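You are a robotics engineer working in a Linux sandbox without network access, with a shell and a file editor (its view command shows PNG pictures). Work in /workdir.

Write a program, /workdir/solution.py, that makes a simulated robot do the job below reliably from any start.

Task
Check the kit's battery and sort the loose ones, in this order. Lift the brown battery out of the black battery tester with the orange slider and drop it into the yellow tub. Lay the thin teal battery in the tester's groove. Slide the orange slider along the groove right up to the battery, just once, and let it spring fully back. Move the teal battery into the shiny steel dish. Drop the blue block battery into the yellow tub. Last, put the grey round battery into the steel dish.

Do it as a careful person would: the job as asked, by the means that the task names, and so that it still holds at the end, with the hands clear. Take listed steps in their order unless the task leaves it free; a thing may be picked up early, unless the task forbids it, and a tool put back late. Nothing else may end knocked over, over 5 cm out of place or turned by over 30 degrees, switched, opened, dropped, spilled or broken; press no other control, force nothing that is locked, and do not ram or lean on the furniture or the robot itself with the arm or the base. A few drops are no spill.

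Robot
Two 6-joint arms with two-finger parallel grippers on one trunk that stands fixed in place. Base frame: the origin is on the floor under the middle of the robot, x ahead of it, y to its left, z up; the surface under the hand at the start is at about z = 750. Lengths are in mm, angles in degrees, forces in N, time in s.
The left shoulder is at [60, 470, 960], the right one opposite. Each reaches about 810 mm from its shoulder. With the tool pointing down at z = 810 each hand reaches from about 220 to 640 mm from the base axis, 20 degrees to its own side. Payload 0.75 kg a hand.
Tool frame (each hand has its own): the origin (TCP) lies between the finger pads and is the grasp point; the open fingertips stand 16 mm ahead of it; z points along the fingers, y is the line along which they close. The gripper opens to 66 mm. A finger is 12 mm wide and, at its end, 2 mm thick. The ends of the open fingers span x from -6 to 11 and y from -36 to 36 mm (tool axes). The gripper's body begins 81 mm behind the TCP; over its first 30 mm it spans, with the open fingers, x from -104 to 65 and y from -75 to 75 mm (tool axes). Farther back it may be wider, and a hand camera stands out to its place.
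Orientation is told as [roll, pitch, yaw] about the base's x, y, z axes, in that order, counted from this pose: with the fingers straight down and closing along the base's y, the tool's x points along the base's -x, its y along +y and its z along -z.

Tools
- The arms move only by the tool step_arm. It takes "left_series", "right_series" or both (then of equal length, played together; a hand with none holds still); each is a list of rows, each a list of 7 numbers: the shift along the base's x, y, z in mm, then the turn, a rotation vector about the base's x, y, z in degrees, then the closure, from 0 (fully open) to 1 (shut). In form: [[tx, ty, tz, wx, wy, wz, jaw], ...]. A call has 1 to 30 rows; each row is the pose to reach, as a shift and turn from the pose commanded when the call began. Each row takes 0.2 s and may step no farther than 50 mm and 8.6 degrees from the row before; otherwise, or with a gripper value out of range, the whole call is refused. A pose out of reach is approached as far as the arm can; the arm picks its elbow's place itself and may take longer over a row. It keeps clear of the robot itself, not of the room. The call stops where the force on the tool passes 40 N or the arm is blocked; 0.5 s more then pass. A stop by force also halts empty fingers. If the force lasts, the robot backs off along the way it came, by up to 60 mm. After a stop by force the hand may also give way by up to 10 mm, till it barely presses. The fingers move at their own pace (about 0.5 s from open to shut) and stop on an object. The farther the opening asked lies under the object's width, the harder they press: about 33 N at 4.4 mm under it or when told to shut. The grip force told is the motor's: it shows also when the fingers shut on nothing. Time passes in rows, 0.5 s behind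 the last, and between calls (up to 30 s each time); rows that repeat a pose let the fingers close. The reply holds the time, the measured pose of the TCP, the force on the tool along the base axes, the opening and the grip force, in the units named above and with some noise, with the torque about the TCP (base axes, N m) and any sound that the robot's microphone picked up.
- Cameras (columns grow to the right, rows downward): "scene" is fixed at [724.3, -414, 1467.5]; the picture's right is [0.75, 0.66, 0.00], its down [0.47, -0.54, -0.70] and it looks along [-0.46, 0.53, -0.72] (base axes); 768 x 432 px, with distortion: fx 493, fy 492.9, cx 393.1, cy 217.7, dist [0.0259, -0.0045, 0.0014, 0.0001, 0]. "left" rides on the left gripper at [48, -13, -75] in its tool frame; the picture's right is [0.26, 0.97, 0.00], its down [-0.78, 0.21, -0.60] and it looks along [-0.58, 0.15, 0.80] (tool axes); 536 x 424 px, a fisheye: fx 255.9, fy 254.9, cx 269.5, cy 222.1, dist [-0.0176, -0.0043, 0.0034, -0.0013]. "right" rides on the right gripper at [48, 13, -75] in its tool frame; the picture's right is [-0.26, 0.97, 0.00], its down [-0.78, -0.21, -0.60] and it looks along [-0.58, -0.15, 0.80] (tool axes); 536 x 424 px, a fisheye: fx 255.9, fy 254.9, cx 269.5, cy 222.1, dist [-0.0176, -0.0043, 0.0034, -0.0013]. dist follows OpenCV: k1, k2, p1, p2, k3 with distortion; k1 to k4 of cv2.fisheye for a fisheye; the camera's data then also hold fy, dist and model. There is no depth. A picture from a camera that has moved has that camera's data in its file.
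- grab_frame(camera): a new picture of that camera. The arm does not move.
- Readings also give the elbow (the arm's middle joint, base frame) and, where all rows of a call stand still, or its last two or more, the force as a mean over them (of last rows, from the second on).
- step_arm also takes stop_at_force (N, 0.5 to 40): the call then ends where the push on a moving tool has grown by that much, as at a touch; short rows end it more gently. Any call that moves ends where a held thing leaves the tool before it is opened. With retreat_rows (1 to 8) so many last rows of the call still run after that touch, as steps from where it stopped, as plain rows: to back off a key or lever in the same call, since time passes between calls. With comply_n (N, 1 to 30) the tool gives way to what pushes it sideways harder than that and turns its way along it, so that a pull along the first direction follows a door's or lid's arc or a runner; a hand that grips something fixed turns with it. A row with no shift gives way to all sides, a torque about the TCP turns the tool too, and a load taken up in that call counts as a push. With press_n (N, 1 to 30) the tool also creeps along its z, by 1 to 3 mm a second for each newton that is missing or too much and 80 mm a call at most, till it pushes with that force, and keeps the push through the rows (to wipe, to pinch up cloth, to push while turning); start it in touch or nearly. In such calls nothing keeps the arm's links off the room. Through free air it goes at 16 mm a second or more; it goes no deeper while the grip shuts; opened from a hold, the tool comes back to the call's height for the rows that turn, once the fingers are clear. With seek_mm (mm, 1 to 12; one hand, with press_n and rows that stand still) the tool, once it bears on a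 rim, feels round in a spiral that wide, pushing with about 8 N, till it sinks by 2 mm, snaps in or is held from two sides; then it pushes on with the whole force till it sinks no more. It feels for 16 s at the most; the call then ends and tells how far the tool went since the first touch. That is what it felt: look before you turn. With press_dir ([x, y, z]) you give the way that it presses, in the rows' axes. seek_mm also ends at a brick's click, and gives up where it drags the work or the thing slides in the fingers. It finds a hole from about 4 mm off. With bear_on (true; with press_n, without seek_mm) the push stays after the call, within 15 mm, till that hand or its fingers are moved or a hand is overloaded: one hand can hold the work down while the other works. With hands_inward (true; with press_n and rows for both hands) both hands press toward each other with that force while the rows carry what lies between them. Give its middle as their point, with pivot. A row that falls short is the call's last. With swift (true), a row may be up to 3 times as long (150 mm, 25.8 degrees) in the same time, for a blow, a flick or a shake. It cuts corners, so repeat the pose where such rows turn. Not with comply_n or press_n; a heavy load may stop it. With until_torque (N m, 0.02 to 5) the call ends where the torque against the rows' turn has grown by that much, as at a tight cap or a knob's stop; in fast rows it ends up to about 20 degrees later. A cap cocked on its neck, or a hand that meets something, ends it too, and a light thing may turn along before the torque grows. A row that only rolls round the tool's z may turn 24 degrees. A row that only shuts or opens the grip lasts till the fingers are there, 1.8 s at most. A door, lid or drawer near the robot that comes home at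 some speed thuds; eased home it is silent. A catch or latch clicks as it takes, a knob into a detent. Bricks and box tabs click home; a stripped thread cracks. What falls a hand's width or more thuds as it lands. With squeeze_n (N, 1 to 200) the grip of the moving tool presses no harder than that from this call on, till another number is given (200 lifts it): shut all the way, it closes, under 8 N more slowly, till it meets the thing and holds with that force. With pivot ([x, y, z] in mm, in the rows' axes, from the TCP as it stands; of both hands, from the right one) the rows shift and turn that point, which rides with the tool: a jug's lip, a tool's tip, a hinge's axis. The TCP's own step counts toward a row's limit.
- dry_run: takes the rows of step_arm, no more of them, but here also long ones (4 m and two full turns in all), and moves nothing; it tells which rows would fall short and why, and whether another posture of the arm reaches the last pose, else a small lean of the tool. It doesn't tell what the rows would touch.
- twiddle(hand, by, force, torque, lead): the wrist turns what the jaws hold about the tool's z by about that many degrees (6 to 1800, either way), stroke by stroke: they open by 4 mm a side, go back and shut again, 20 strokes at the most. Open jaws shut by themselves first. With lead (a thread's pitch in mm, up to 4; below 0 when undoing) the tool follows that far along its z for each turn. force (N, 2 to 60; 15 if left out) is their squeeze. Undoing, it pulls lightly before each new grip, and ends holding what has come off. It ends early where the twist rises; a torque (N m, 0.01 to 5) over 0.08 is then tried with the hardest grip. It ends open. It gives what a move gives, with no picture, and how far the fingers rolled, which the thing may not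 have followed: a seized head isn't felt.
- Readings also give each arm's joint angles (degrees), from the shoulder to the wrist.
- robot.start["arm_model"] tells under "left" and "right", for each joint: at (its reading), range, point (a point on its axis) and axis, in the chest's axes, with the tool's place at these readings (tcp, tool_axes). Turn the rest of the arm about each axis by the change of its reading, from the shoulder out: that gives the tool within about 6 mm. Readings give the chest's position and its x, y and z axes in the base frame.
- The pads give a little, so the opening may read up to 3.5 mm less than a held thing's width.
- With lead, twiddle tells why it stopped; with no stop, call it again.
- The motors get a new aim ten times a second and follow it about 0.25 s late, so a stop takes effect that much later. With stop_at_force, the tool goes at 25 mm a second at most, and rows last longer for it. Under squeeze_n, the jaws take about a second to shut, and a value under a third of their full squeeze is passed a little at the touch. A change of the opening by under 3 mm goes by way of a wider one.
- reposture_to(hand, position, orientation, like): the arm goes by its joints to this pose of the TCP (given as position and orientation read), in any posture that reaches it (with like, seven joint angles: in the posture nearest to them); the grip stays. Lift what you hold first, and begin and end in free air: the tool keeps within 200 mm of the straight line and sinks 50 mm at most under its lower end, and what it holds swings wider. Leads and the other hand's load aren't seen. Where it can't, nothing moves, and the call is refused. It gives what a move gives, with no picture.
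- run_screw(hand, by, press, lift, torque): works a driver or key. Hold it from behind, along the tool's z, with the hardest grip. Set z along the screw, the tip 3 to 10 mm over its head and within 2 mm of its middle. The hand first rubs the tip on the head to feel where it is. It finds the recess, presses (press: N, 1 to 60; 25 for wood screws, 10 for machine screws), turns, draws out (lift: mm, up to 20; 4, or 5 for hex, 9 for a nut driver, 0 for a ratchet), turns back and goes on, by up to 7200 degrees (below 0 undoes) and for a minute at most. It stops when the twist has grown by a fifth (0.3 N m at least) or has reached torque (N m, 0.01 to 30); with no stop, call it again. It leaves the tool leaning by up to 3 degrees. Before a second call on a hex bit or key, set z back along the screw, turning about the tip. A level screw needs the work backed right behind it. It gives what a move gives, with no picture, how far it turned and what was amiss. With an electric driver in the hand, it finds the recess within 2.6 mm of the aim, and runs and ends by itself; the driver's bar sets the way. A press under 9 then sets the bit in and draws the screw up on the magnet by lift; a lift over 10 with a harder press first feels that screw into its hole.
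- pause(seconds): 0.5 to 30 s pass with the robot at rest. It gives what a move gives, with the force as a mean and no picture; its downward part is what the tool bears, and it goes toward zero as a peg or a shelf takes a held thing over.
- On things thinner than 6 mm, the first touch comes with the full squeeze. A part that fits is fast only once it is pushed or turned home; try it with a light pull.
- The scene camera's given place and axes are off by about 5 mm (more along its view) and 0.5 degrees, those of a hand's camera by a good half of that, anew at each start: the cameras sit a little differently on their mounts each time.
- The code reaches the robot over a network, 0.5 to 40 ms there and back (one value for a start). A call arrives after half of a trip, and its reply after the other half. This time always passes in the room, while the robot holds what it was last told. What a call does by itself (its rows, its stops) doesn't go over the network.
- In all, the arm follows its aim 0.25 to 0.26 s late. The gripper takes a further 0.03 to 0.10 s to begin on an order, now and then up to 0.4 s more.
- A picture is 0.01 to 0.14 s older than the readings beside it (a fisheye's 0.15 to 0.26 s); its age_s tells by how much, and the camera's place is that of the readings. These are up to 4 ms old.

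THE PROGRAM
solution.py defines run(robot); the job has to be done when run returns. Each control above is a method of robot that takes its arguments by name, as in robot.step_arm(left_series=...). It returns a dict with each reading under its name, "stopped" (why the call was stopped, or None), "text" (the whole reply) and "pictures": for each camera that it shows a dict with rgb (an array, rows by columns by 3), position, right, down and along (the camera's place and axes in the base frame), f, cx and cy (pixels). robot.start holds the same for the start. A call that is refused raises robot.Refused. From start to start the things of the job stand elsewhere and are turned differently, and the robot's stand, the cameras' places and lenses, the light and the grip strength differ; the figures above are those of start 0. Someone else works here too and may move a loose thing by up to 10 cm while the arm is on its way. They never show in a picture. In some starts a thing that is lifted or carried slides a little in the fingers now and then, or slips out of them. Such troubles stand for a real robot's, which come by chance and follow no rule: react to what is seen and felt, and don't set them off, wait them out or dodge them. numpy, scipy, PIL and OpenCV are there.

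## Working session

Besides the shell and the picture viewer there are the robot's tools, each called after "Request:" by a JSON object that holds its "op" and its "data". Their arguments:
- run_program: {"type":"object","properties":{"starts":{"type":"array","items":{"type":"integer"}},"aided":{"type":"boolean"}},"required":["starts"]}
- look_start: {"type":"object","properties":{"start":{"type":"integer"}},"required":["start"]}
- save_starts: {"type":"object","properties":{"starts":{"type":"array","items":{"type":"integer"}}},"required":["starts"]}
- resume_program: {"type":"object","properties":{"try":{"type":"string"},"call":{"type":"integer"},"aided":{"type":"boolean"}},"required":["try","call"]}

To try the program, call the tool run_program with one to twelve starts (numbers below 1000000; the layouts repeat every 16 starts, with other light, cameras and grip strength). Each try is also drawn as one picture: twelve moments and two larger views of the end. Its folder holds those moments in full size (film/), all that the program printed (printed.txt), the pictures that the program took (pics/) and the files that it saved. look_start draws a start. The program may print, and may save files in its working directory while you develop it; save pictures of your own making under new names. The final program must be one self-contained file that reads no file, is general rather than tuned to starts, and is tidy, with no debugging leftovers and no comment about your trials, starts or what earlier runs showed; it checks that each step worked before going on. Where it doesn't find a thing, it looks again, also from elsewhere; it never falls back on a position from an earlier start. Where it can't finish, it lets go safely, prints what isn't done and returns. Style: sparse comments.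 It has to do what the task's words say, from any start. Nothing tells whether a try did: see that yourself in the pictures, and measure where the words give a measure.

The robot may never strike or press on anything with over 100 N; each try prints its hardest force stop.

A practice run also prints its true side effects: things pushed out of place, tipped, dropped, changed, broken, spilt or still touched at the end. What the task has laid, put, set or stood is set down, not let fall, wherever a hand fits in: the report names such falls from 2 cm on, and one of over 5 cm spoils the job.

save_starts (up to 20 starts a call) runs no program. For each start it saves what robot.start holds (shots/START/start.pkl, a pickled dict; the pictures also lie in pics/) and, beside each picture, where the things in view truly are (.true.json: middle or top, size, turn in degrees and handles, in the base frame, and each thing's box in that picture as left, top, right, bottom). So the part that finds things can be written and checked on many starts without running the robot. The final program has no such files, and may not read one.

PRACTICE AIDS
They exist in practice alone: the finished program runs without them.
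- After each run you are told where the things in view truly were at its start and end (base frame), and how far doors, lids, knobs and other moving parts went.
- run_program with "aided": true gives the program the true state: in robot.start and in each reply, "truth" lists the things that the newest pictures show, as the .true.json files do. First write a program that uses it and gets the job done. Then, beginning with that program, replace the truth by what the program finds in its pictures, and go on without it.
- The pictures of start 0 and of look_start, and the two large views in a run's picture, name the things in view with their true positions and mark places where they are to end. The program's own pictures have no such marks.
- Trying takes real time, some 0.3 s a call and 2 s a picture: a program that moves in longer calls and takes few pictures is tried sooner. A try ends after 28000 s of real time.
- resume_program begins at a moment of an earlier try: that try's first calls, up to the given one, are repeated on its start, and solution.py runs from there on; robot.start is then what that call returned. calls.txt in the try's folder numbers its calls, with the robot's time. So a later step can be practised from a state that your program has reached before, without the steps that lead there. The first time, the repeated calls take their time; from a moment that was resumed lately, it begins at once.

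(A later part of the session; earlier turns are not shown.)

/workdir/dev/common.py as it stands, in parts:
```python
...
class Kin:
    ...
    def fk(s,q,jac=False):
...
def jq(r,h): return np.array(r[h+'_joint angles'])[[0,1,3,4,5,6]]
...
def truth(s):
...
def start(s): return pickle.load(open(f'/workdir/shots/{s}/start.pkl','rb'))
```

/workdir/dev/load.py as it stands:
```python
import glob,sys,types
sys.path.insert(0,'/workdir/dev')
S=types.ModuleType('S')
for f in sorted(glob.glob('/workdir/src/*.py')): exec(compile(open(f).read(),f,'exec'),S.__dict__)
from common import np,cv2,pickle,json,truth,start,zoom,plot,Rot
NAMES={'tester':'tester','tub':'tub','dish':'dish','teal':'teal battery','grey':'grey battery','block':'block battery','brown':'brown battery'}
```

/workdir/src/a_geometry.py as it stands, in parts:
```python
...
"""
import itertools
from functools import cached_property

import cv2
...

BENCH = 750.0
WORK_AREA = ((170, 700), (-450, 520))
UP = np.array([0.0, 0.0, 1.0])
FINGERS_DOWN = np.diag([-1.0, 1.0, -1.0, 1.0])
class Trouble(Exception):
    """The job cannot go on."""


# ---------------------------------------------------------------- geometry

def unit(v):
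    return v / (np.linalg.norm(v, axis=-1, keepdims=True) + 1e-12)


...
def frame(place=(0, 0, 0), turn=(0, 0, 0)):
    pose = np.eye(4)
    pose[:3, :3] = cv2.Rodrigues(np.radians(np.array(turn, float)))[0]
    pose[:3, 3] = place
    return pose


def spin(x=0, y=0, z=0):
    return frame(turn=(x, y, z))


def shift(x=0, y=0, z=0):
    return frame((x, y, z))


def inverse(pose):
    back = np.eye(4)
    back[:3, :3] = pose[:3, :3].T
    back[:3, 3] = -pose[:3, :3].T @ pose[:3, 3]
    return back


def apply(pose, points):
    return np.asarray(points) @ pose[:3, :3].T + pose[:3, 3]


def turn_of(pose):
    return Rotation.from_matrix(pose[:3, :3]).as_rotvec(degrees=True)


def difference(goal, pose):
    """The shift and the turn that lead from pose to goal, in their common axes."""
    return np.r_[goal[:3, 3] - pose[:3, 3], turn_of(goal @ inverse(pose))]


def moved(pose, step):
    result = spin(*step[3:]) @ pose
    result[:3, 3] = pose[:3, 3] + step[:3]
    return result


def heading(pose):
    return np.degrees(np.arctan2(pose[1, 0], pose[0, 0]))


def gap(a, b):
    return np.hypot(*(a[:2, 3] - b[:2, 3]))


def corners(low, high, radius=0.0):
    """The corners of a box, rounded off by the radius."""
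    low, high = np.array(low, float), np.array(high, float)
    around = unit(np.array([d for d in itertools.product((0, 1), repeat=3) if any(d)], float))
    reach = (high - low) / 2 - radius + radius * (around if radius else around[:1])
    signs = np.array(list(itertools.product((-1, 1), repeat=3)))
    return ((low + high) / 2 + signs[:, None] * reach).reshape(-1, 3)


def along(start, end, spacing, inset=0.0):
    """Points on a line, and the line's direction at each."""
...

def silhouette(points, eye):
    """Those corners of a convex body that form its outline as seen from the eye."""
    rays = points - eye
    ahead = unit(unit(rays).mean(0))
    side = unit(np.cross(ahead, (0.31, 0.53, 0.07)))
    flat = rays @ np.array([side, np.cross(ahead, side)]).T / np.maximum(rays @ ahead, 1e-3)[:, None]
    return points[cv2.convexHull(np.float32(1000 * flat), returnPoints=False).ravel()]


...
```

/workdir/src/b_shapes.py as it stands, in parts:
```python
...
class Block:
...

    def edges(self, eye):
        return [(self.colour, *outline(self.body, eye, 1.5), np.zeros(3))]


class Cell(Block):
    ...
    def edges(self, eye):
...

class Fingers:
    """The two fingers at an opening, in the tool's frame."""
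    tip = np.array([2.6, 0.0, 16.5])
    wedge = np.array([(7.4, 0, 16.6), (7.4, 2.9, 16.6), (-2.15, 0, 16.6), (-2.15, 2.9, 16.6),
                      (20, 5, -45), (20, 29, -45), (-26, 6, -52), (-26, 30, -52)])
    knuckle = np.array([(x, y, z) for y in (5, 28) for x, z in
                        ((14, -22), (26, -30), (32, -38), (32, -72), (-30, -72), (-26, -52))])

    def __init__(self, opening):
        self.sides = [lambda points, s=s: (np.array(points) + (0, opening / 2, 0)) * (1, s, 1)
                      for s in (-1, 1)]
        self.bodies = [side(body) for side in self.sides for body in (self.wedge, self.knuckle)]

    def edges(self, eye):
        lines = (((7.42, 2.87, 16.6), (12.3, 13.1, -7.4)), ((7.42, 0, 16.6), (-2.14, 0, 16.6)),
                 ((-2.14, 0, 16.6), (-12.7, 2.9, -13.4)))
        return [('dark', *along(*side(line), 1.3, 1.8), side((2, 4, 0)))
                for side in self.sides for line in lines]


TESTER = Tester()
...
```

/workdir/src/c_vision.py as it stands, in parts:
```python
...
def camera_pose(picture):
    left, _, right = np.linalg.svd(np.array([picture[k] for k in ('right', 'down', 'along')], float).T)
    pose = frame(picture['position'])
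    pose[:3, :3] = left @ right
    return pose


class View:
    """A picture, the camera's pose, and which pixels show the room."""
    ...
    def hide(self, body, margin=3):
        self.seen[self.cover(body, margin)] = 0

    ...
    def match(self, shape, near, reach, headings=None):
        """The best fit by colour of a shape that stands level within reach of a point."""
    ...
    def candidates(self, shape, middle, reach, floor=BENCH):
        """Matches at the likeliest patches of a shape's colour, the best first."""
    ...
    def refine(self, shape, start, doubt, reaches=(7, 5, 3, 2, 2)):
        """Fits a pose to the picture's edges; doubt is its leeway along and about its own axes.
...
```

View /tmp/a.png

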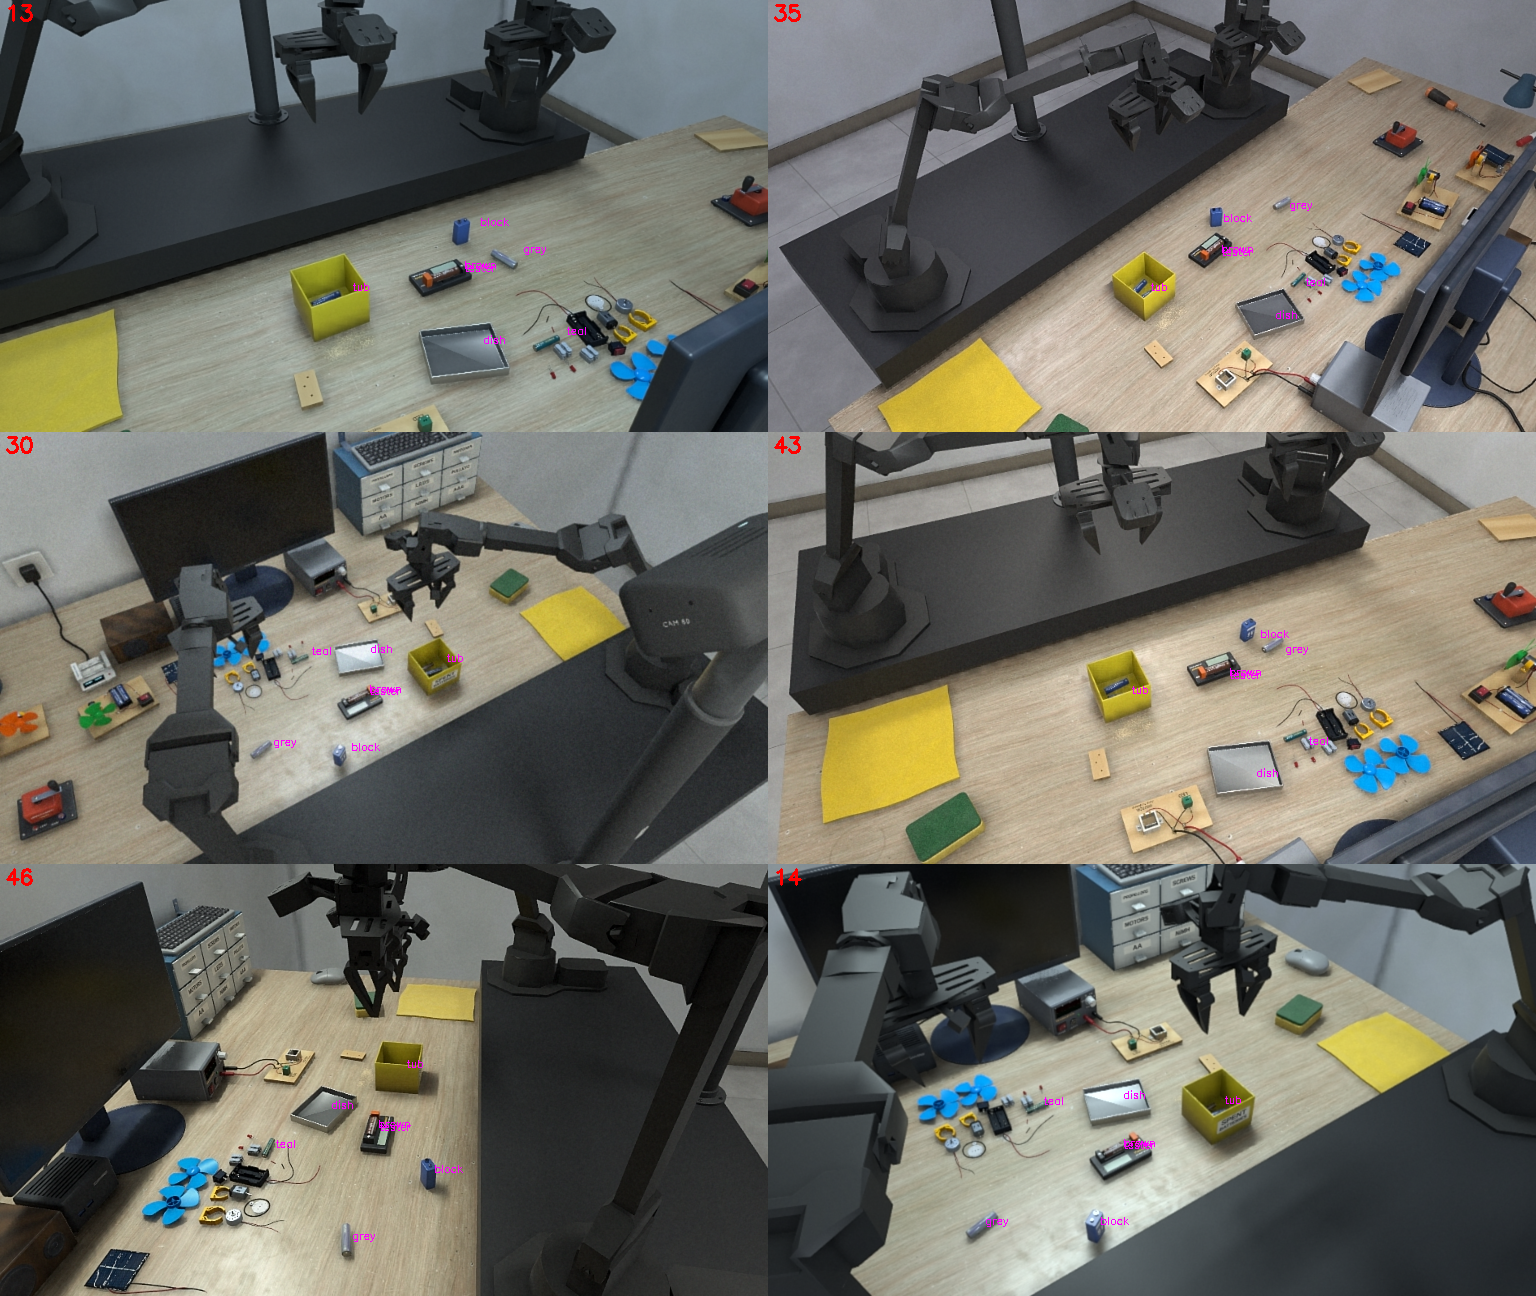

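```bash
cd /workdir/dev; cat > t1.py <<'E'
from common import *
for s in (0,7):
  st=start(s)
  for h in('left','right'):
    K=Kin(st,h);R=np.eye(3);t=np.zeros(3);q=np.zeros(6)
    print(h,K.rng.tolist())
    for i in range(6):
        print('  ',np.round(R@K.ax[i],4).tolist(),R@K.pt[i]+t)
        Q=cv2.Rodrigues(K.ax[i]*np.radians(q[i]-K.at[i]))[0];t=t+R@(K.pt[i]-Q@K.pt[i]);R=R@Q
    p,B=K.fk(q);print(p,np.round(B,4).tolist())
  if s==0: print([k for k in st], {k:(v if k!='rgb' else 0) for k,v in st['pictures']['left'].items()})
print([(s,np.round(start(s)['chest position']).tolist(),np.round(start(s)['chest axes'][0],3).tolist()) for s in range(0,16,3)])
for s in range(16):
    th=truth(s);print(s,' '.join(f"{n}:{th[n][0][0]:.0f},{th[n][0][1]:.0f}/{th[n][1]:.0f}" for n in('tester','dish','grey','block')))
E
python3 t1.py
```

```text
left [[-175.0, 175.0], [-104.0, 70.0], [2.0, 178.0], [-175.0, 175.0], [-105.0, 126.0], [-175.0, 175.0]]
   [0.0, 0.0, -1.0] [ 59.9 470.1 911.9]
   [-0.0001, 1.0, 0.0] [ 59.9 470.1 960. ]
   [-0.0001, 1.0, 0.0] [ 119.44  470.17 1260.02]
   [0.0, 0.0, -1.0] [ 119.4   470.08 1460.01]
   [-0.0002, 1.0, 0.0] [ 119.43  470.1  1560.02]
   [0.0001, 0.0, -1.0] [ 119.49  470.12 1664.72]
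[ 119.42  470.02 1759.73] [[1.0, 0.0006, -0.0009], [-0.0006, 1.0, -0.0], [0.0009, 0.0, 1.0]]
right [[-175.0, 175.0], [-104.0, 70.0], [2.0, 178.0], [-175.0, 175.0], [-105.0, 126.0], [-175.0, 175.0]]
   [0.0, 0.0, 1.0] [  59.9 -469.9  912. ]
   [-0.0, 1.0, 0.0] [  59.9 -469.9  960. ]
   [-0.0, 1.0, -0.0] [ 119.41 -469.91 1260.  ]
   [0.0, -0.0001, 1.0] [ 119.43 -469.95 1460.06]
   [0.0001, 1.0, 0.0001] [ 119.4  -469.93 1560.07]
   [-0.0001, 0.0, 1.0] [ 119.45 -469.94 1664.88]
[ 119.36 -469.9  1759.89] [[1.0, -0.0007, -0.0009], [0.0007, 1.0, -0.0], [0.0009, 0.0, 1.0]]
['stopped', 'text', 'time_s', 'left_position', 'left_orientation', 'left_ft_force', 'left_wrist_torque', 'left_gripper_width', 'left_grip_force', 'left_joint angles', 'left_elbow', 'right_position', 'right_orientation', 'right_ft_force', 'right_wrist_torque', 'right_gripper_width', 'right_grip_force', 'right_joint angles', 'right_elbow', 'chest position', 'chest axes', 'pictures', 'arm_model'] {'position': array([ 326.4,  238.5, 1153.1]), 'right': array([-0.25,  0.97,  0.01]), 'down': array([0.78, 0.2 , 0.59]), 'along': array([ 0.57,  0.15, -0.81]), 'f': 255.9, 'cx': 269.5, 'cy': 222.1, 'fy': 254.9, 'dist': array([-0.02, -0.  ,  0.  , -0.  ]), 'model': 'fisheye', 'age_s': 0.165, 'rgb': 0}
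left [[-175.0, 175.0], [-104.0, 70.0], [2.0, 178.0], [-175.0, 175.0], [-105.0, 126.0], [-175.0, 175.0]]
   [0.0, 0.0, -1.0] [ 60. 470. 912.]
   [-0.0001, 1.0, 0.0] [ 60. 470. 960.]
   [-0.0001, 1.0, 0.0] [ 119.57  469.98 1259.96]
   [0.0001, 0.0001, -1.0] [ 119.54  470.   1459.9 ]
   [-0.0, 1.0, 0.0001] [ 119.52  470.04 1559.91]
   [0.0001, 0.0, -1.0] [ 119.52  469.94 1664.62]
[ 119.37  469.95 1759.62] [[1.0, 0.0008, -0.0009], [-0.0008, 1.0, -0.0], [0.0009, 0.0, 1.0]]
right [[-175.0, 175.0], [-104.0, 70.0], [2.0, 178.0], [-175.0, 175.0], [-105.0, 126.0], [-175.0, 175.0]]
   [0.0, 0.0, 1.0] [  60.  -470.   911.9]
   [0.0, 1.0, 0.0] [  60. -470.  960.]
   [0.0, 1.0, 0.0] [ 119.5  -470.01 1259.94]
   [-0.0001, -0.0001, 1.0] [ 119.39 -469.99 1459.94]
   [-0.0001, 1.0, -0.0] [ 119.38 -470.02 1559.97]
   [-0.0001, -0.0001, 1.0] [ 119.35 -470.06 1664.79]
[ 119.3  -469.98 1759.8 ] [[1.0, -0.001, -0.0009], [0.001, 1.0, -0.0001], [0.0009, 0.0001, 1.0]]
[(0, [-0.0, 0.0, 960.0], [1.0, 0.0, 0.0]), (3, [-0.0, -0.0, 960.0], [1.0, -0.0, 0.0]), (6, [-0.0, -0.0, 960.0], [1.0, -0.0, 0.0]), (9, [0.0, 0.0, 960.0], [1.0, -0.0, 0.0]), (12, [0.0, -0.0, 960.0], [1.0, -0.0, 0.0]), (15, [0.0, -0.0, 960.0], [1.0, -0.0, 0.0])]
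0 tester:370,61/-90 dish:473,-78/-20 grey:374,313/-90 block:304,170/-7
1 tester:370,61/-90 dish:473,-4/105 grey:373,257/-164 block:285,159/-76
2 tester:370,111/-90 dish:478,45/119 grey:345,354/-53 block:295,188/122
3 tester:370,61/-90 dish:559,8/-116 grey:382,299/-99 block:309,138/-127
4 tester:420,11/-90 dish:517,-61/81 grey:410,202/-105 block:350,93/-9
5 tester:370,61/-90 dish:475,-81/24 grey:357,194/170 block:307,145/-27
6 tester:370,61/-90 dish:470,-17/-8 grey:370,206/-127 block:299,151/-64
7 tester:370,61/-90 dish:472,-113/114 grey:350,233/10 block:293,166/169
8 tester:420,111/-90 dish:587,49/-153 grey:406,366/12 block:307,224/73
9 tester:370,61/-90 dish:513,4/-133 grey:374,194/-110 block:262,175/45
10 tester:370,61/-90 dish:527,-1/-91 grey:341,313/-169 block:288,175/-19
11 tester:370,111/-90 dish:569,59/74 grey:351,249/103 block:307,214/102
12 tester:370,11/-90 dish:461,-135/-104 grey:369,256/-46 block:308,98/33
13 tester:370,111/-90 dish:509,54/-109 grey:369,235/15 block:285,200/-90
14 tester:370,111/-90 dish:478,49/71 grey:365,352/-76 block:257,216/-58
15 tester:370,111/-90 dish:492,45/82 grey:373,228/-63 block:272,208/-95
```

```bash
cd /workdir/dev; cat > t2.py <<'E'
from common import *
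rows=[]
for f in glob.glob('/workdir/runs/00*/log.pkl'):
    L=pickle.load(open(f,'rb'))
    for e in L:
        if e['kind']=='move' and e.get('h','left')=='left':
            r=e['r'];q=jq(r,'left');rows.append((*q,*r['left_ft_force'],np.linalg.norm(r['left_ft_force']),r['stopped'] is not None))
A=np.array(rows);print(A[np.argsort(A[:,2])[:14]])
print(A[np.argsort(-A[:,9])[:8]])
print([k for k in L[5]['r']]);print(L[5]['r']['text'][:1500])
print(L[4]['r'].keys(), L[4]['r'].get('truth'))
E
python3 t2.py | cut -c1-1500
```

```text
[[ 58.1   67.2   13.8   -6.5  111.6  -33.7   -1.2    2.9    3.1    4.41   0.  ]
 [ 52.5   66.1   14.5   -5.7  120.1  139.    -6.8    8.5    0.3   10.89   0.  ]
 [ 58.1   66.4   15.7   -6.5  111.1  -33.7   -4.9    6.6   -0.2    8.22   0.  ]
 [ 52.8   65.6   16.5   -5.7  119.6  139.1  -11.7   14.1   -0.5   18.33   0.  ]
 [ 52.8   59.6   35.3   -5.4  108.   139.8   -6.7    9.3   -5.1   12.55   0.  ]
 [ 52.6   60.2   35.8   -5.5  107.7  139.7   17.7  -22.5   -3.6   28.85   0.  ]
 [ 57.9   59.3   37.1   -6.4   98.2  -32.8   -4.5    6.8   -5.1    9.62   0.  ]
 [ 58.    59.9   37.2   -6.6   98.   -32.6    7.5  -11.1   -4.9   14.26   0.  ]
 [ 43.    54.5   38.5   18.8   98.   -44.9  -23.6   19.8   -2.7   30.92   0.  ]
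 [ 42.9   54.2   39.3   18.7   98.2  -45.   -25.    23.1   -3.7   34.24   0.  ]
 [ 57.2   53.8   40.3   -9.7  102.7  -33.7  -15.4   26.    -2.    30.28   0.  ]
 [ 31.3   52.9   44.1   12.    77.4  119.5   -3.6    1.8   -2.8    4.9    0.  ]
 [ 30.8   51.5   44.8   14.    77.4  -61.7  -26.5   15.8   -2.4   30.95   0.  ]
 [ 43.4   54.5   45.1   18.9   92.9  -45.9   17.2  -15.1    0.5   22.89   0.  ]]
[[ 42.9   54.2   39.3   18.7   98.2  -45.   -25.    23.1   -3.7   34.24   0.  ]
 [ 30.8   51.5   44.8   14.    77.4  -61.7  -26.5   15.8   -2.4   30.95   0.  ]
 [ 43.    54.5   38.5   18.8   98.   -44.9  -23.6   19.8   -2.7   30.92   0.  ]
 [ 57.2   53.8   40.3   -9.7  102.7  -33.7  -15.4   26.    -2.    30.28   0.  ]
 [ 52.6   60.2   35.8   -5.5  107.7  139.7   17.7  -22.5   -3.6   28.85   0.  ]
 [ 41.8   50.1   46.4   13.9   98.7  -47.6  -21.    17.6   -2.2   27.49   0.  ]
 [ 49.4   48.3   48.3   -3.2  102.2  137.5  -17.2   21.1   -3.1   27.4    0.  ]
 [ 53.    41.7   67.7    0.5   72.7  -37.4   15.3  -20.9   -2.    25.98   0.  ]]
['stopped', 'text', 'time_s', 'left_position', 'left_orientation', 'left_ft_force', 'left_mean force', 'left_wrist_torque', 'left_gripper_width', 'left_grip_force', 'left_joint angles', 'left_elbow', 'right_position', 'right_orientation', 'right_ft_force', 'right_mean force', 'right_wrist_torque', 'right_gripper_width', 'right_grip_force', 'right_joint angles', 'right_elbow', "left joints allow a turn about the tool's z of", 'chest position', 'chest axes', 'truth', 'pictures']
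time_s: 7.8
left_position: [368.5, 98.3, 862.0]
left_orientation: [-0.4, -0.6, -90.0]
left_ft_force: [1.1, 0.2, 4.9]
left_mean force: [0.51, 0.21, 5.5]
left_wrist_torque: [0.25, 0.27, -0.02]
left_gripper_width: 46.0
left_grip_force: 0.0
left_joint angles: [50.0, 31.7, 0.0, 82.3, 0.7, 65.8, -40.3]
left_elbow: [194.1, 310.0, 1184.2]
right_position: [299.0, -329.5, 1006.6]
right_orientation: [0.3, 0.6, 0.0]
right_ft_force: [9.0, 7.6, 2.3]
right_mean force: [9.23, 6.19, 2.65]
right_wrist_torque: [-0.22, 0.2, -0.04]
right_gripper_width: 66.0
right_grip_force: 0.1
right_joint angles: [30.0, -14.2, 0.0, 115.5, 0.6, 79.0, 29.9]
right_elbow: [45.8, -478.0, 1265.1]
left joints allow a turn about the tool's z of: [130.0, -210.0]
chest position: [-0.0, 0.0, 959.9]
chest axes: [[1.0, 0.0, 0.0], [0.0, 1.0, 0.0], [0.0, 0.0, 1.0]]
dict_keys(['stopped', 'text', 'taken', 'truth', 'pictures']) [{'name': 'double-a battery', 'centre': [370.0, 111.0, 771.0], 'size': [50.0, 14.0, 14.0], 'yaw': -90.0, 'tilt': 0, 'foot_top_z': [764.0, 778.0]}, {'name': 'spent battery tub', 'centre': [345.0, -80.0, 785.0], 'size': [90.0, 90.0, 70.0], 'yaw': -90.0, 'tilt': 0, 'foot_top_z': [750.0, 820.0]}, {'name': 'triple-a battery', 'centre': [549.0, 174.0, 755.0], 'size': [44.0, 10.0, 10.0], 'yaw': -90.0, 'tilt': 8, 'foot_top_z': [749.0, 761.0]}, {'name': 'tester groove', 'top': [370.0, 111.0, 764.0], 'size': [57.0, 17.0], 'yaw': -90.0}, {'name': 'tester slider', 'centre': [370.0, 78.0, 773.0], 'handles': [[370.0, 73.0, 775.0]], 'moves': 'slides', 'axis': [0.0, 1.0, 0.0], 'now': -0.0, 'shut_open': [0.0, 14.0]}, {'name': 'steel parts dish', 'centre': [478.0, 45.0, 758.0], 'size': [110.0, 85.0, 16.0], 'yaw': 119.0, 'tilt': 0, 'foot_top_z': [750.0, 766.0]}, {'name': 'block battery', 'centre': [295.0, 188.0, 774.0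], 'size': [26.0, 18.0, 48.0], 'yaw': 122.0, 'tilt': 0, 'foot_top_z': [750.0, 798.0]}, {'name': 'rechargeable battery', 'centre': [345.0, 354.0, 757.0], 'size': [50.0, 14.0, 14.0], 'yaw': -53.0, 'tilt': 0, 'foot_top_z': [750.0, 764.0]}, {'name': 'battery tester', 'centre': [360.0, 110.0, 764.0], 'size': [96.0, 48.0, 28.0], 'yaw': -90.0, 'tilt': 0, 'foot_top_z': [750.0, 778.0]}, {'name': 'triple-a battery', 'centre': [368.0, -74.0, 758.0], 'size': [44.0, 10.0, 10.0], 'yaw': -86.0, 'tilt': 8, 'foot_top_z': [752.0, 763.0]}, 
```

```bash
cd /workdir; cat > src/d_arm.py <<'E'
# --------------------------------------------------------------------- arm

def eased(rows):
    share = np.linspace(0, 1, int(rows) + 2)[1:]
    return share * share * (3 - 2 * share)


def hand_points(opening):
    return np.vstack([Fingers(opening).skin, Fingers.palm])


class Arm:
    """A chain of six joints with a gripper and a camera.

    angles are as read; offsets are what has to be added to get the true ones.
    """
    hinges = np.eye(3)[[2, 1, 1, 2, 1, 2]]
    limits = np.array([(-130, -30, 30, -100, 15, -165), (130, 77, 155, 100, 120, 165)])
    backlash = np.array([0.13, 1.1, 0.42, 0.2, 0.22, 0.17])

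    def __init__(self, robot, side):
        self.robot, self.side = robot, side
        model = robot.start['arm_model'][side]
        points = np.array([model['point'][k] for k in (1, 3, 5)] + [model['tcp']], float)
        self.shoulder = points[0] + robot.start['chest position']
        self.links = np.linalg.norm(np.diff(points, axis=0), axis=1)
        self.offsets, self.lead = np.zeros(6), np.zeros(6)
        self.closure, self.load, self.calibrated = 0.0, None, False
        self.read(robot.start)
        self.mount = inverse(self.pose) @ camera_pose(robot.start['pictures'][side])

    def read(self, reply):
        pose = frame(reply[self.side + '_position'])
        pose[:3, :3] = Rotation.from_euler('xyz', reply[self.side + '_orientation'], degrees=True).as_matrix()
        self.angles = self.solve(pose @ FINGERS_DOWN)
        self.opening = reply[self.side + '_gripper_width']

    @property
    def pose(self):
        return self.forward(self.angles + self.offsets)

    def forward(self, angles):
        upper, fore, hand = self.links
        pose = frame(self.shoulder)
        for hinge, angle, length in zip(self.hinges, angles, (0, upper, fore, 0, 0, hand)):
            pose = pose @ frame(turn=angle * hinge) @ shift(z=length)
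        return pose

    def solve(self, pose):
        upper, fore, hand = self.links
        x, y, z = pose[:3, 3] - hand * pose[:3, 2] - self.shoulder
        bend = math.acos(min(1, (x * x + y * y + z * z - upper ** 2 - fore ** 2) / (2 * upper * fore)))
        lift = math.atan2(math.hypot(x, y), z) - math.atan2(fore * math.sin(bend), upper + fore * math.cos(bend))
        swing = math.atan2(y, x)
        wrist = spin(y=-math.degrees(lift + bend)) @ spin(z=-math.degrees(swing)) @ pose
        return np.degrees([swing, lift, bend, math.atan2(wrist[1, 2], wrist[0, 2]),
                           math.acos(np.clip(wrist[2, 2], -1, 1)), math.atan2(wrist[2, 1], -wrist[2, 0])])

    def effort(self, pose):
        """How awkward a pose of the tool is; infinite if it is out of reach."""
        angles = self.solve(pose) - self.offsets
        if np.any(angles < self.limits[0]) or np.any(angles > self.limits[1]):
            return np.inf
        stretch = max(0, 50 - angles[2]) / 16
        return 16 * (1 + pose[2, 2]) + stretch ** 2 + (angles[5] / 150) ** 2

    def stance(self, point, lean=0, side=0, turn=0):
        """A pose of the tool at a point, its tips leaning away from the shoulder."""
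        x, y, _ = point - self.shoulder
        return (frame(point, (0, 0, np.degrees(np.arctan2(y, x)))) @ spin(y=-lean) @ spin(x=side)
                @ spin(z=turn) @ FINGERS_DOWN)

    def vantage(self, point, distance, lean=0, side=0, turn=0):
        """A pose within reach from which the camera sees the point."""
        for farther in range(0, 400, 50):
            for more in range(0, 41 - lean, 5):
                pose = self.lifted(self.stance(point, lean + more, side, turn) @ shift(-15, 0, -distance - farther))
                if np.isfinite(self.effort(pose)) and self.solve(pose)[2] > 42:
                    return pose
        raise Trouble('a place that has to be looked at is out of reach')

    def lifted(self, pose):
        """The pose, raised till the hand and its load pass over all that stands on the bench."""
        bodies = [Fingers.hull] + ([apply(self.load.pose, self.load.shape.body)] if self.load else [])
        lowest = min(apply(pose, body)[:, 2].min() for body in bodies)
        return shift(z=max(0, BENCH + TRAVEL_HEIGHT - lowest)) @ pose

    def send(self, rows):
        reply = self.robot.step_arm(**{self.side + '_series': [[*map(float, row), self.closure] for row in rows]})
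        self.read(reply)
        if self.load and self.opening < 3.5:
            self.load = None
            raise Slipped
        return not reply['stopped']

    def follow(self, path):
        """Leads the joints along a path, each as far ahead as its friction holds it back."""
        path = [angles - self.offsets for angles in path]
        while path:
            at, command = self.angles, self.angles + self.lead
            origin, rows = self.forward(command), [np.zeros(6)]
            while path and len(rows) < 24 and np.linalg.norm(rows[-1][3:]) < 130:
                angles = path.pop(0)
                driven = np.abs(angles - at) > (0.03, 0.04, 0.05, 0.1, 0.1, 0.15)
                command = np.where(driven, angles + np.sign(angles - at) * self.backlash, command)
                at = np.where(driven, angles, at)
                row = difference(self.forward(command), origin)
                parts = int(np.max(np.linalg.norm((row - rows[-1]).reshape(2, 3), axis=1) / (48, 8.3))) + 1
                rows += list(np.linspace(rows[-1], row, parts + 1)[1:])
            finished = self.send((rows[1:] + rows[-1:])[:30])
            self.lead = np.clip(command - self.angles, -self.backlash, self.backlash)
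            if not finished:
                return

    def distance_to(self, goal):
        step = difference(goal, self.pose)
        return max(np.linalg.norm(step[:3]), 1.5 * np.linalg.norm(step[3:]))

    def aim(self, goal, pace=12):
        start = self.pose
        step = difference(goal, start)
        rows = max(np.linalg.norm(step[:3]) / pace, np.linalg.norm(step[3:]) / 4)
        self.follow([self.solve(moved(start, share * step)) for share in eased(rows)])

    def glide(self, goal, tolerance=1.0, pace=12):
        """Goes in a straight line and corrects what is left; gives up where the hand is held back."""
        for _ in range(5):
            before = self.distance_to(goal)
            if before < tolerance:
                break
            self.aim(goal, pace)
            if self.distance_to(goal) > max(0.7 * before, 6):
                break
        return self.distance_to(goal) < tolerance + 2

    def rise(self):
        self.glide(self.lifted(self.pose), 12, 16)

    def travel(self, goal, tolerance=6):
        """Goes up, across and down."""
        high = self.lifted(goal)
        if gap(goal, self.pose) > 15 or np.linalg.norm(difference(goal, self.pose)[3:]) > 10:
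            for pace in (28, 14, 8):
                self.rise()
                start, end = self.angles + self.offsets, self.solve(high)
                rows = max(np.linalg.norm((high - self.pose)[:3, 3]), 5.5 * np.abs(end - start).max()) / pace
                self.follow([self.solve(self.lifted(self.forward(start + share * (end - start))))
                             for share in eased(rows)])
                if self.distance_to(high) < 25:
                    break
            else:
                raise Trouble(f'the {self.side} arm is blocked')
        self.glide(goal, tolerance)

    def touch_down(self, goal):
        """Lowers the hand till it rests on something; tells how far above the goal that is."""
        self.glide(shift(z=5) @ goal)
        for _ in range(5):
            height = self.pose[2, 3]
            self.aim(shift(z=height - 4 - goal[2, 3]) @ goal, 2.5)
            if height - self.pose[2, 3] < 2:
                break
        return self.pose[2, 3] - goal[2, 3]

    def grip(self, opening):
        closure = float(np.clip(1 - opening / Fingers.widest, 0, 1))
        if closure != self.closure:
            self.closure = closure
            self.send(np.zeros((3, 6)))

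    def look(self):
        picture = self.robot.grab_frame(camera=self.side)['pictures'][self.side]
        view = View(picture, self.pose @ self.mount)
        for body in Fingers(self.opening).bodies:
            view.hide(apply(self.pose, body), 3 if self.calibrated else 10)
        return view

    def sight_fingers(self, view):
        """The camera's mount as the open fingers show it."""
        fit = View(view.lens, self.mount).refine(Fingers(Fingers.widest), np.eye(4),
                                                 (5, 5, 5, 0.1, 0.1, 0.1), (20, 20, 12, 6, 3, 2))
        return fit.score, inverse(fit.pose) @ self.mount

    def fit_offsets(self, sights, guess):
        """Finds the offsets under which all sights show one tester that stands level on the bench."""
        def misses(x):
            tester = frame((x[6], x[7], BENCH + TESTER.rest), (0, 0, x[8]))
            seen = [difference(self.forward(angles + x[:6]) @ self.mount @ sight, tester) for angles, sight in sights]
            return np.r_[np.ravel(np.array(seen) / (0.8, 0.8, 0.8, 0.5, 0.5, 0.3)),
                         x[:6] / 2, (x[6:8] - guess[:2, 3]) / 12]

        angles, sight = sights[-1]
        last = self.forward(angles + self.offsets) @ self.mount @ sight
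        fit = least_squares(misses, np.r_[self.offsets, last[:2, 3], heading(last)])
        if np.abs(fit.fun[:6 * len(sights)]).max() < 4:
            self.offsets, self.calibrated = fit.x[:6], True


E
python3 - <<'E'
import re
p='/workdir/src/a_geometry.py';s=open(p).read()
s=s.replace("import itertools\n","import itertools\nimport math\n")
s=s.replace("BENCH = 750.0\n","BENCH = 750.0\nTRAVEL_HEIGHT = 95.0\n")
s=s.replace('''    """The job cannot go on."""

''','''    """The job cannot go on."""


class Slipped(Exception):
    """What a hand held has left it."""

''')
s=s.replace('''def silhouette(''','''def wireframe(vertices, spacing):
    """Points on the edges of a body whose eight corners are listed like those of a box."""
    lines = [along(vertices[i], vertices[i | bit], spacing)[0]
             for i in range(8) for bit in (1, 2, 4) if not i & bit]
    return np.vstack(lines + [vertices])


def silhouette(''')
s=s.replace('''    around = unit(np.array([d for d in itertools.product((0, 1), repeat=3) if any(d)], float))
''','''    around = unit(np.array([d for d in itertools.product((0, 1), repeat=3) if any(d)], float))
''')
open(p,'w').write(s)
p='/workdir/src/b_shapes.py';s=open(p).read()
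old=s[s.index('class Fingers:'):s.index('    def edges(self, eye):\n        lines')]
new='''class Fingers:
    """The two fingers at an opening, in the tool's frame."""
    widest = 66.0
    tip = np.array([2.6, 0.0, 16.5])
    wedge = np.array([(7.4, 0, 16.6), (7.4, 2.9, 16.6), (-2.15, 0, 16.6), (-2.15, 2.9, 16.6),
                      (20, 5, -45), (20, 29, -45), (-26, 6, -52), (-26, 30, -52)])
    knuckle = np.array([(x, y, z) for y in (5, 28) for x, z in
                        ((14, -22), (26, -30), (32, -38), (32, -72), (-30, -72), (-26, -52))])
    palm = np.vstack([wireframe(corners((-104, -75, -111), (65, 75, -81)), 15),
                      wireframe(corners((25, -35, -81), (70, 35, -66)), 15)])
    hull = np.vstack([palm, corners((-2, -36, 16), (7, 36, 17))])
    finger = np.vstack([wireframe(wedge, 5), knuckle])

    def __init__(self, opening):
        self.sides = [lambda points, s=s: (np.array(points) + (0, opening / 2, 0)) * (1, s, 1)
                      for s in (-1, 1)]
        self.bodies = [side(body) for side in self.sides for body in (self.wedge, self.knuckle)]
        self.skin = np.vstack([side(self.finger) for side in self.sides])

'''
s=s.replace(old,new);open(p,'w').write(s)
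E
cd dev; cat > t3.py <<'E'
from load import *
import glob,time
class Fake: pass
for f in sorted(glob.glob('/workdir/runs/003*/log.pkl')):
    L=pickle.load(open(f,'rb'));rb=Fake();rb.start=L[0]['r'];a=S.Arm(rb,'left');print(f,a.links,a.mount[:3,3])
    T=np.array([t for t in rb.start['truth'] if t['name']=='tester groove'][0]['top'])
    sights=[];mounts=[]
    for e in L[1:]:
        if e['kind']=='move' and e['h']=='left': a.read(e['r'])
        if e['kind']=='grab' and e['tag']in('far',):
            rb.grab_frame=lambda camera:e['r'];v=a.look();t0=time.time()
            c=v.candidates(S.TESTER,T,130);t1=time.time()
            if not c: print('none');continue
            r=v.refine(S.TESTER,c[0].pose,(10,10,12,5,5,6),(12,9,6,4,2,2))
            fit=S.View(v.lens,a.mount).refine(S.Fingers(a.opening),np.eye(4),(5,5,5,.1,.1,.1),(20,20,12,6,3,2))
            print('%.2f %.2f'%(c[0].score,r.score),r.pose[:3,3]-T,S.turn_of(r.pose@S.spin(z=-90)),'| %.2f'%fit.score,fit.pose[:3,3],'t %.2f %.2f'%(t1-t0,time.time()-t1))
            sights.append((a.angles,S.inverse(v.pose)@r.pose));mounts.append(fit.pose[:3,3])
    a.mount=S.frame(-np.median(mounts,0))@a.mount
    for idx in (range(11),(0,1,4),(1,4,6),(5,6,9,1)):
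        a.offsets=np.zeros(6);a.calibrated=False;a.fit_offsets([sights[i] for i in idx],S.frame(T))
        d=np.array([S.difference(a.forward(q+a.offsets)@a.mount@s,S.frame(T,(0,0,90))) for q,s in sights])
        print(a.calibrated,a.offsets,d.mean(0),d.std(0))
    a.calibrated=False
E
python3 t3.py
```

```text
/workdir/runs/003_start0/log.pkl [305.87 300.   199.71] [ 47.54 -12.29 -75.25]
0.56 1.00 [-0.42  1.66 -4.06] [ 2.84 -1.   -2.69] | 0.65 [ 1.38  0.41 -8.43] t 0.99 0.11
0.68 1.00 [6.3  3.07 1.12] [ 2.71 -1.99  0.34] | 0.99 [-0.97  2.32 -2.89] t 0.86 0.10
0.45 1.00 [ 6.15 -7.68  7.88] [ 1.62 -2.95 -2.16] | 0.98 [-1.05  2.3  -2.66] t 0.88 0.11
0.53 1.00 [ 5.67  4.7  -4.74] [ 3.66 -2.07 -0.88] | 0.65 [ 1.36  0.42 -8.42] t 0.89 0.09
0.65 1.00 [8.45 2.42 0.84] [ 2.62 -1.87 -1.53] | 0.99 [-0.96  2.3  -2.91] t 0.89 0.10
0.60 1.00 [7.57 2.7  0.82] [ 1.85 -1.5  -1.53] | 0.98 [-0.99  2.3  -2.84] t 0.89 0.10
0.41 1.00 [ 5.44 -9.6   9.77] [ 0.22 -4.65 -2.77] | 0.95 [-1.03  2.28 -2.7 ] t 0.94 0.09
0.68 0.99 [7.94 3.18 2.15] [ 1.23 -2.62 -1.42] | 0.98 [-0.98  2.3  -2.85] t 0.89 0.10
0.66 1.00 [6.77 3.06 2.04] [ 1.68 -3.1  -1.53] | 0.97 [-1.    2.29 -2.8 ] t 0.88 0.10
0.57 1.00 [-2.45  4.58 -3.22] [ 3.19 -2.76 -2.64] | 0.99 [-1.03  2.3  -2.68] t 0.91 0.11
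0.67 1.00 [ 4.07  6.98 -1.03] [ 2.38 -3.68  0.3 ] | 0.94 [-1.02  2.3  -2.7 ] t 0.99 0.11
True [ 1.08 -1.09  1.64 -3.86 -0.63  1.96] [-4.46 -1.29  0.04 -0.03  0.16 -1.23] [0.7  1.12 0.89 0.53 0.85 0.14]
True [ 0.87 -1.15  1.54 -3.4  -1.18  0.83] [-1.69 -4.04  1.04 -0.3  -0.55 -0.48] [1.17 1.62 1.25 0.66 0.79 0.31]
True [ 1.05 -1.42  2.15 -3.87 -0.76  1.37] [-5.55 -0.17  0.44  0.    0.22 -0.68] [0.99 1.13 0.88 0.55 0.83 0.17]
True [ 1.11 -1.33  2.   -4.04 -0.66  0.88] [-5.49 -0.48  0.48 -0.07  0.38 -0.11] [0.92 1.17 0.95 0.57 0.84 0.15]
/workdir/runs/003_start2/log.pkl [305.84 300.   199.81] [ 47.7  -12.45 -74.99]
0.57 1.00 [-1.75 -3.21 -3.95] [0.24 1.15 1.57] | 0.64 [ 0.13 -3.26 -3.33] t 1.01 0.11
0.63 1.00 [-0.21  0.35 -4.45] [-0.93  0.04  1.32] | 1.00 [-2.78 -1.15  4.32] t 0.98 0.11
0.39 1.00 [ 1.31  0.49 -5.77] [-0.73 -0.61  1.5 ] | 1.00 [-2.75 -1.16  4.3 ] t 0.99 0.11
0.56 1.00 [-2.76 -2.41 -3.1 ] [0.95 0.5  1.27] | 0.97 [-2.82 -1.14  4.35] t 0.96 0.11
0.63 1.00 [ 1.78 -0.69 -5.07] [0.25 0.66 1.54] | 0.99 [-2.74 -1.17  4.24] t 1.11 0.11
0.63 1.00 [ 3.64  0.91 -5.13] [0.01 1.48 1.72] | 0.98 [-2.68 -1.21  4.26] t 1.00 0.11
0.48 1.00 [ 6.66  2.25 -2.99] [-0.62 -0.71  1.08] | 0.92 [-2.79 -1.17  4.47] t 1.23 0.09
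0.60 0.99 [ 3.51  3.38 -4.51] [-0.96  0.48  1.58] | 1.00 [-2.75 -1.16  4.37] t 0.98 0.11
0.63 1.00 [ 0.85  6.88 -4.94] [-0.64  0.77  1.6 ] | 0.99 [-2.77 -1.16  4.42] t 1.01 0.11
0.58 1.00 [ 1.24  3.82 -6.14] [0.4  1.07 1.51] | 1.00 [-2.79 -1.17  4.46] t 0.99 0.11
0.64 1.00 [ 1.86  6.31 -2.07] [-0.74 -0.6   1.78] | 1.00 [-2.75 -1.17  4.34] t 0.95 0.11
True [-0.22  0.34 -0.66  0.18 -0.04  1.45] [ 2.34 -1.25 -0.06 -0.39  0.05 -0.17] [0.61 0.7  0.53 0.55 0.59 0.18]
True [-0.27  0.37 -0.77  0.35 -0.08  1.1 ] [ 3.26 -1.73  0.23 -0.39 -0.15  0.05] [0.55 0.77 0.62 0.58 0.6  0.19]
True [-0.28  0.19 -0.32  0.23 -0.03  1.3 ] [ 0.83  0.03 -0.38 -0.22  0.14 -0.11] [0.79 0.76 0.67 0.55 0.61 0.18]
True [-0.21  0.36 -0.68  0.1  -0.04  1.55] [ 2.21 -1.56 -0.05 -0.45  0.1  -0.24] [0.59 0.69 0.5  0.55 0.58 0.18]
/workdir/runs/003_start5/log.pkl [305.84 299.96 199.72] [ 48.13 -12.4  -75.02]
0.60 1.00 [-5.73  7.52  1.25] [0.15 3.73 0.15] | 0.93 [ 3.2  -1.8  -1.03] t 0.99 0.10
0.69 1.00 [-12.02  26.22  -3.58] [2.74 5.06 0.12] | 1.00 [ 3.24 -1.8  -1.18] t 0.94 0.10
0.42 1.00 [ 0.5  21.18 -4.12] [1.65 1.89 1.85] | 1.00 [ 3.17 -1.8  -0.95] t 0.92 0.10
0.63 1.00 [-5.06  9.26  9.98] [-0.32  3.79 -0.62] | 0.98 [ 3.19 -1.79 -1.06] t 0.94 0.10
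0.63 1.00 [-6.72 11.25  2.03] [0.5  3.32 0.76] | 1.00 [ 3.21 -1.8  -1.14] t 0.97 0.10
0.62 1.00 [-5.78  8.42  1.59] [0.19 3.63 1.26] | 0.96 [ 3.2  -1.8  -1.09] t 0.89 0.10
0.55 0.99 [ 3.33 19.21 -4.08] [1.49 1.92 2.4 ] | 0.93 [ 3.18 -1.81 -1.05] t 0.93 0.09
0.67 1.00 [-5.17  7.36  1.66] [0.02 3.36 1.13] | 1.00 [ 3.22 -1.8  -1.12] t 0.93 0.09
0.69 1.00 [-2.27  7.63  1.87] [-0.05  3.6   1.02] | 1.00 [ 3.21 -1.81 -1.07] t 0.90 0.09
0.68 1.00 [-0.72  3.6   1.82] [-0.12  3.58  0.91] | 0.99 [ 3.19 -1.81 -0.99] t 1.01 0.10
0.72 1.00 [-9.41 15.99 -1.16] [1.36 4.93 0.17] | 1.00 [ 3.21 -1.79 -1.09] t 0.90 0.09
False [0. 0. 0. 0. 0. 0.] [-3.3  12.78  0.06  0.69  3.53  0.83] [4.72 6.24 3.59 0.93 0.94 0.82]
True [-1.25 -2.64  4.3   2.46 -4.54 -1.43] [-1.17  9.36  1.68 -0.18  0.24 -0.03] [1.52 2.84 2.27 0.84 0.43 0.53]
False [0. 0. 0. 0. 0. 0.] [-3.3  12.78  0.06  0.69  3.53  0.83] [4.72 6.24 3.59 0.93 0.94 0.82]
True [-1.31 -2.58  4.26  2.59 -4.24 -1.53] [-1.86 10.61  1.44  0.12  0.31 -0.01] [1.67 2.79 2.19 0.84 0.42 0.48]
```

```bash
cd /workdir/dev; cat > t3.py <<'E'
from load import *
import glob,time
from scipy.optimize import least_squares
class Fake: pass
for f in sorted(glob.glob('/workdir/runs/003*/log.pkl')):
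    L=pickle.load(open(f,'rb'));rb=Fake();rb.start=L[0]['r'];a=S.Arm(rb,'left');print(f)
    T=np.array([t for t in rb.start['truth'] if t['name']=='tester groove'][0]['top'])
    sights=[];mounts=[]
    for e in L[1:]:
        if e['kind']=='move' and e['h']=='left': a.read(e['r'])
        if e['kind']=='grab' and e['tag']in('far','pose'):
            rb.grab_frame=lambda camera:e['r'];v=a.look()
            c=v.match(S.TESTER,T,35,[85,90,95])
            r=v.refine(S.TESTER,c.pose,(10,10,12,5,5,6),(12,9,6,4,2,2))
            fit=S.View(v.lens,a.mount).refine(S.Fingers(a.opening),np.eye(4),(5,5,5,.1,.1,.1),(20,20,12,6,3,2))
            sights.append((a.angles,S.inverse(v.pose)@r.pose,np.abs(S.difference(S.camera_pose(v.lens),v.pose)).max()));mounts.append(fit.pose[:3,3])
    a.mount=S.frame(-np.median(mounts,0))@a.mount
    def res(x,w=True):
        te=S.frame((x[6],x[7],764),(0,0,x[8]));m=S.shift(*S.Fingers.tip)@S.spin(*x[9:12])@S.shift(*-S.Fingers.tip)@a.mount
        d=np.array([S.difference(a.forward(q+x[:6])@m@s,te) for q,s,_ in sights])
        if not w: return d
        return np.r_[(d/(.8,.8,.8,.5,.5,.3)).ravel(),x[:6]/2,(x[6:8]-T[:2])/3,x[9:]/.5]
    x=least_squares(res,np.r_[np.zeros(6),T[:2],90,0,0,0],loss='soft_l1').x;print(x,res(x,False).std(0))
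    if 'start5' in f:
        for d,(q,_,m) in zip(res(x,False),sights):print(d,q.round(),round(m,2))
E
python3 t3.py
```

```text
/workdir/runs/003_start0/log.pkl
[  1.59  -0.71   1.03  -4.05  -0.49   1.02 370.31  60.02  90.21  -0.5   -0.03   0.08] [0.61 1.1  0.96 0.47 0.62 0.16]
/workdir/runs/003_start2/log.pkl
[ -0.3    0.2   -0.47   0.15  -0.13   1.46 371.4  109.52  89.6    0.06   0.2    0.14] [0.42 0.43 0.67 0.64 0.55 0.18]
/workdir/runs/003_start5/log.pkl
[ -1.8    0.05   0.16   2.43  -2.98  -0.56 372.49  56.9   88.74  -0.15   0.04   0.  ] [2.1  3.6  2.88 0.68 0.42 0.16]
[-0.69  0.15 -0.1   0.42  0.14  0.02] [-43.  34.  87. -26.  47.  63.] 0.44
[-0.27 -0.06 -1.07  0.56  0.09  0.03] [-44.  35.  87. -27.  45.  64.] 0.64
[-5.98 11.94 -9.3   1.84  1.24  0.09] [-58.  78.   4.   6. 111.  34.] 1.16
[ 4.12 -7.43  6.29 -1.34 -0.14  0.04] [-58.  70.  26.   6.  98.  33.] 0.95
[ 0.76  0.06 -0.04 -0.12 -0.63 -0.17] [-63.  37.  82.  18.  50.  19.] 0.5
[ 0.42 -0.3   0.08 -0.2  -0.33 -0.07] [-62.  37.  83.  19.  47.  18.] 0.32
[ 0.13 -1.19  0.49 -0.03  0.09  0.13] [-43.  65.  28. -19.  98.  45.] 0.66
[-0.85 -0.66 -1.57 -0.1   0.24  0.19] [-43.  65.  35. -19.  93.  46.] 0.46
[ 0.34  0.32  0.16 -0.22 -0.11 -0.02] [-52.  46.  63.  -0.  67.  -6.] 0.21
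[ 0.34 -0.17  0.18 -0.25 -0.28 -0.01] [-52.  46.  64.  -0.  64.  -6.] 0.32
[ 0.33 -0.26  0.13 -0.56  0.12  0.18] [-52.  46.  64.   5.  69. -53.] 0.39
[ 0.53  0.06 -0.06 -0.4   0.28 -0.08] [-52.  46.  65.   5.  65. -54.] 0.3
[ 0.3   0.15  0.34 -0.2   0.13 -0.43] [-67.  36.  86.  37.  52. -88.] 0.51
[ 0.45 -0.18 -0.26 -0.13  0.29 -0.33] [-66.  37.  87.  38.  49. -89.] 0.44
[-0.2  -0.02  0.54 -0.84  0.09  0.01] [-53.  44.  63.   7.  74. -99.] 0.4
[ 0.04  0.42  0.03 -0.78  0.21 -0.1 ] [ -53.   46.   64.    7.   71. -100.] 0.44
[-0.48  0.4   0.54 -0.96  0.31 -0.02] [ -52.   46.   62.    5.   79. -143.] 0.57
[ 0.21  0.12 -0.01 -0.86  0.15 -0.14] [ -52.   46.   63.    5.   76. -143.] 0.43
[-0.71 -0.03 -0.2  -0.27  0.25  0.07] [ -43.   33.   88.  -11.   53. -127.] 0.43
[-0.59  0.2  -0.77 -0.41  0.03 -0.  ] [ -44.   35.   88.  -12.   49. -127.] 0.37
[-6.45  9.52 -6.35  0.69  1.27  0.17] [ -53.   77.    6.    6.  119. -139.] 0.24
[ 0.81 -0.83  3.7  -1.13 -0.29  0.29] [ -53.   71.   24.    6.  108. -140.] 0.47
```

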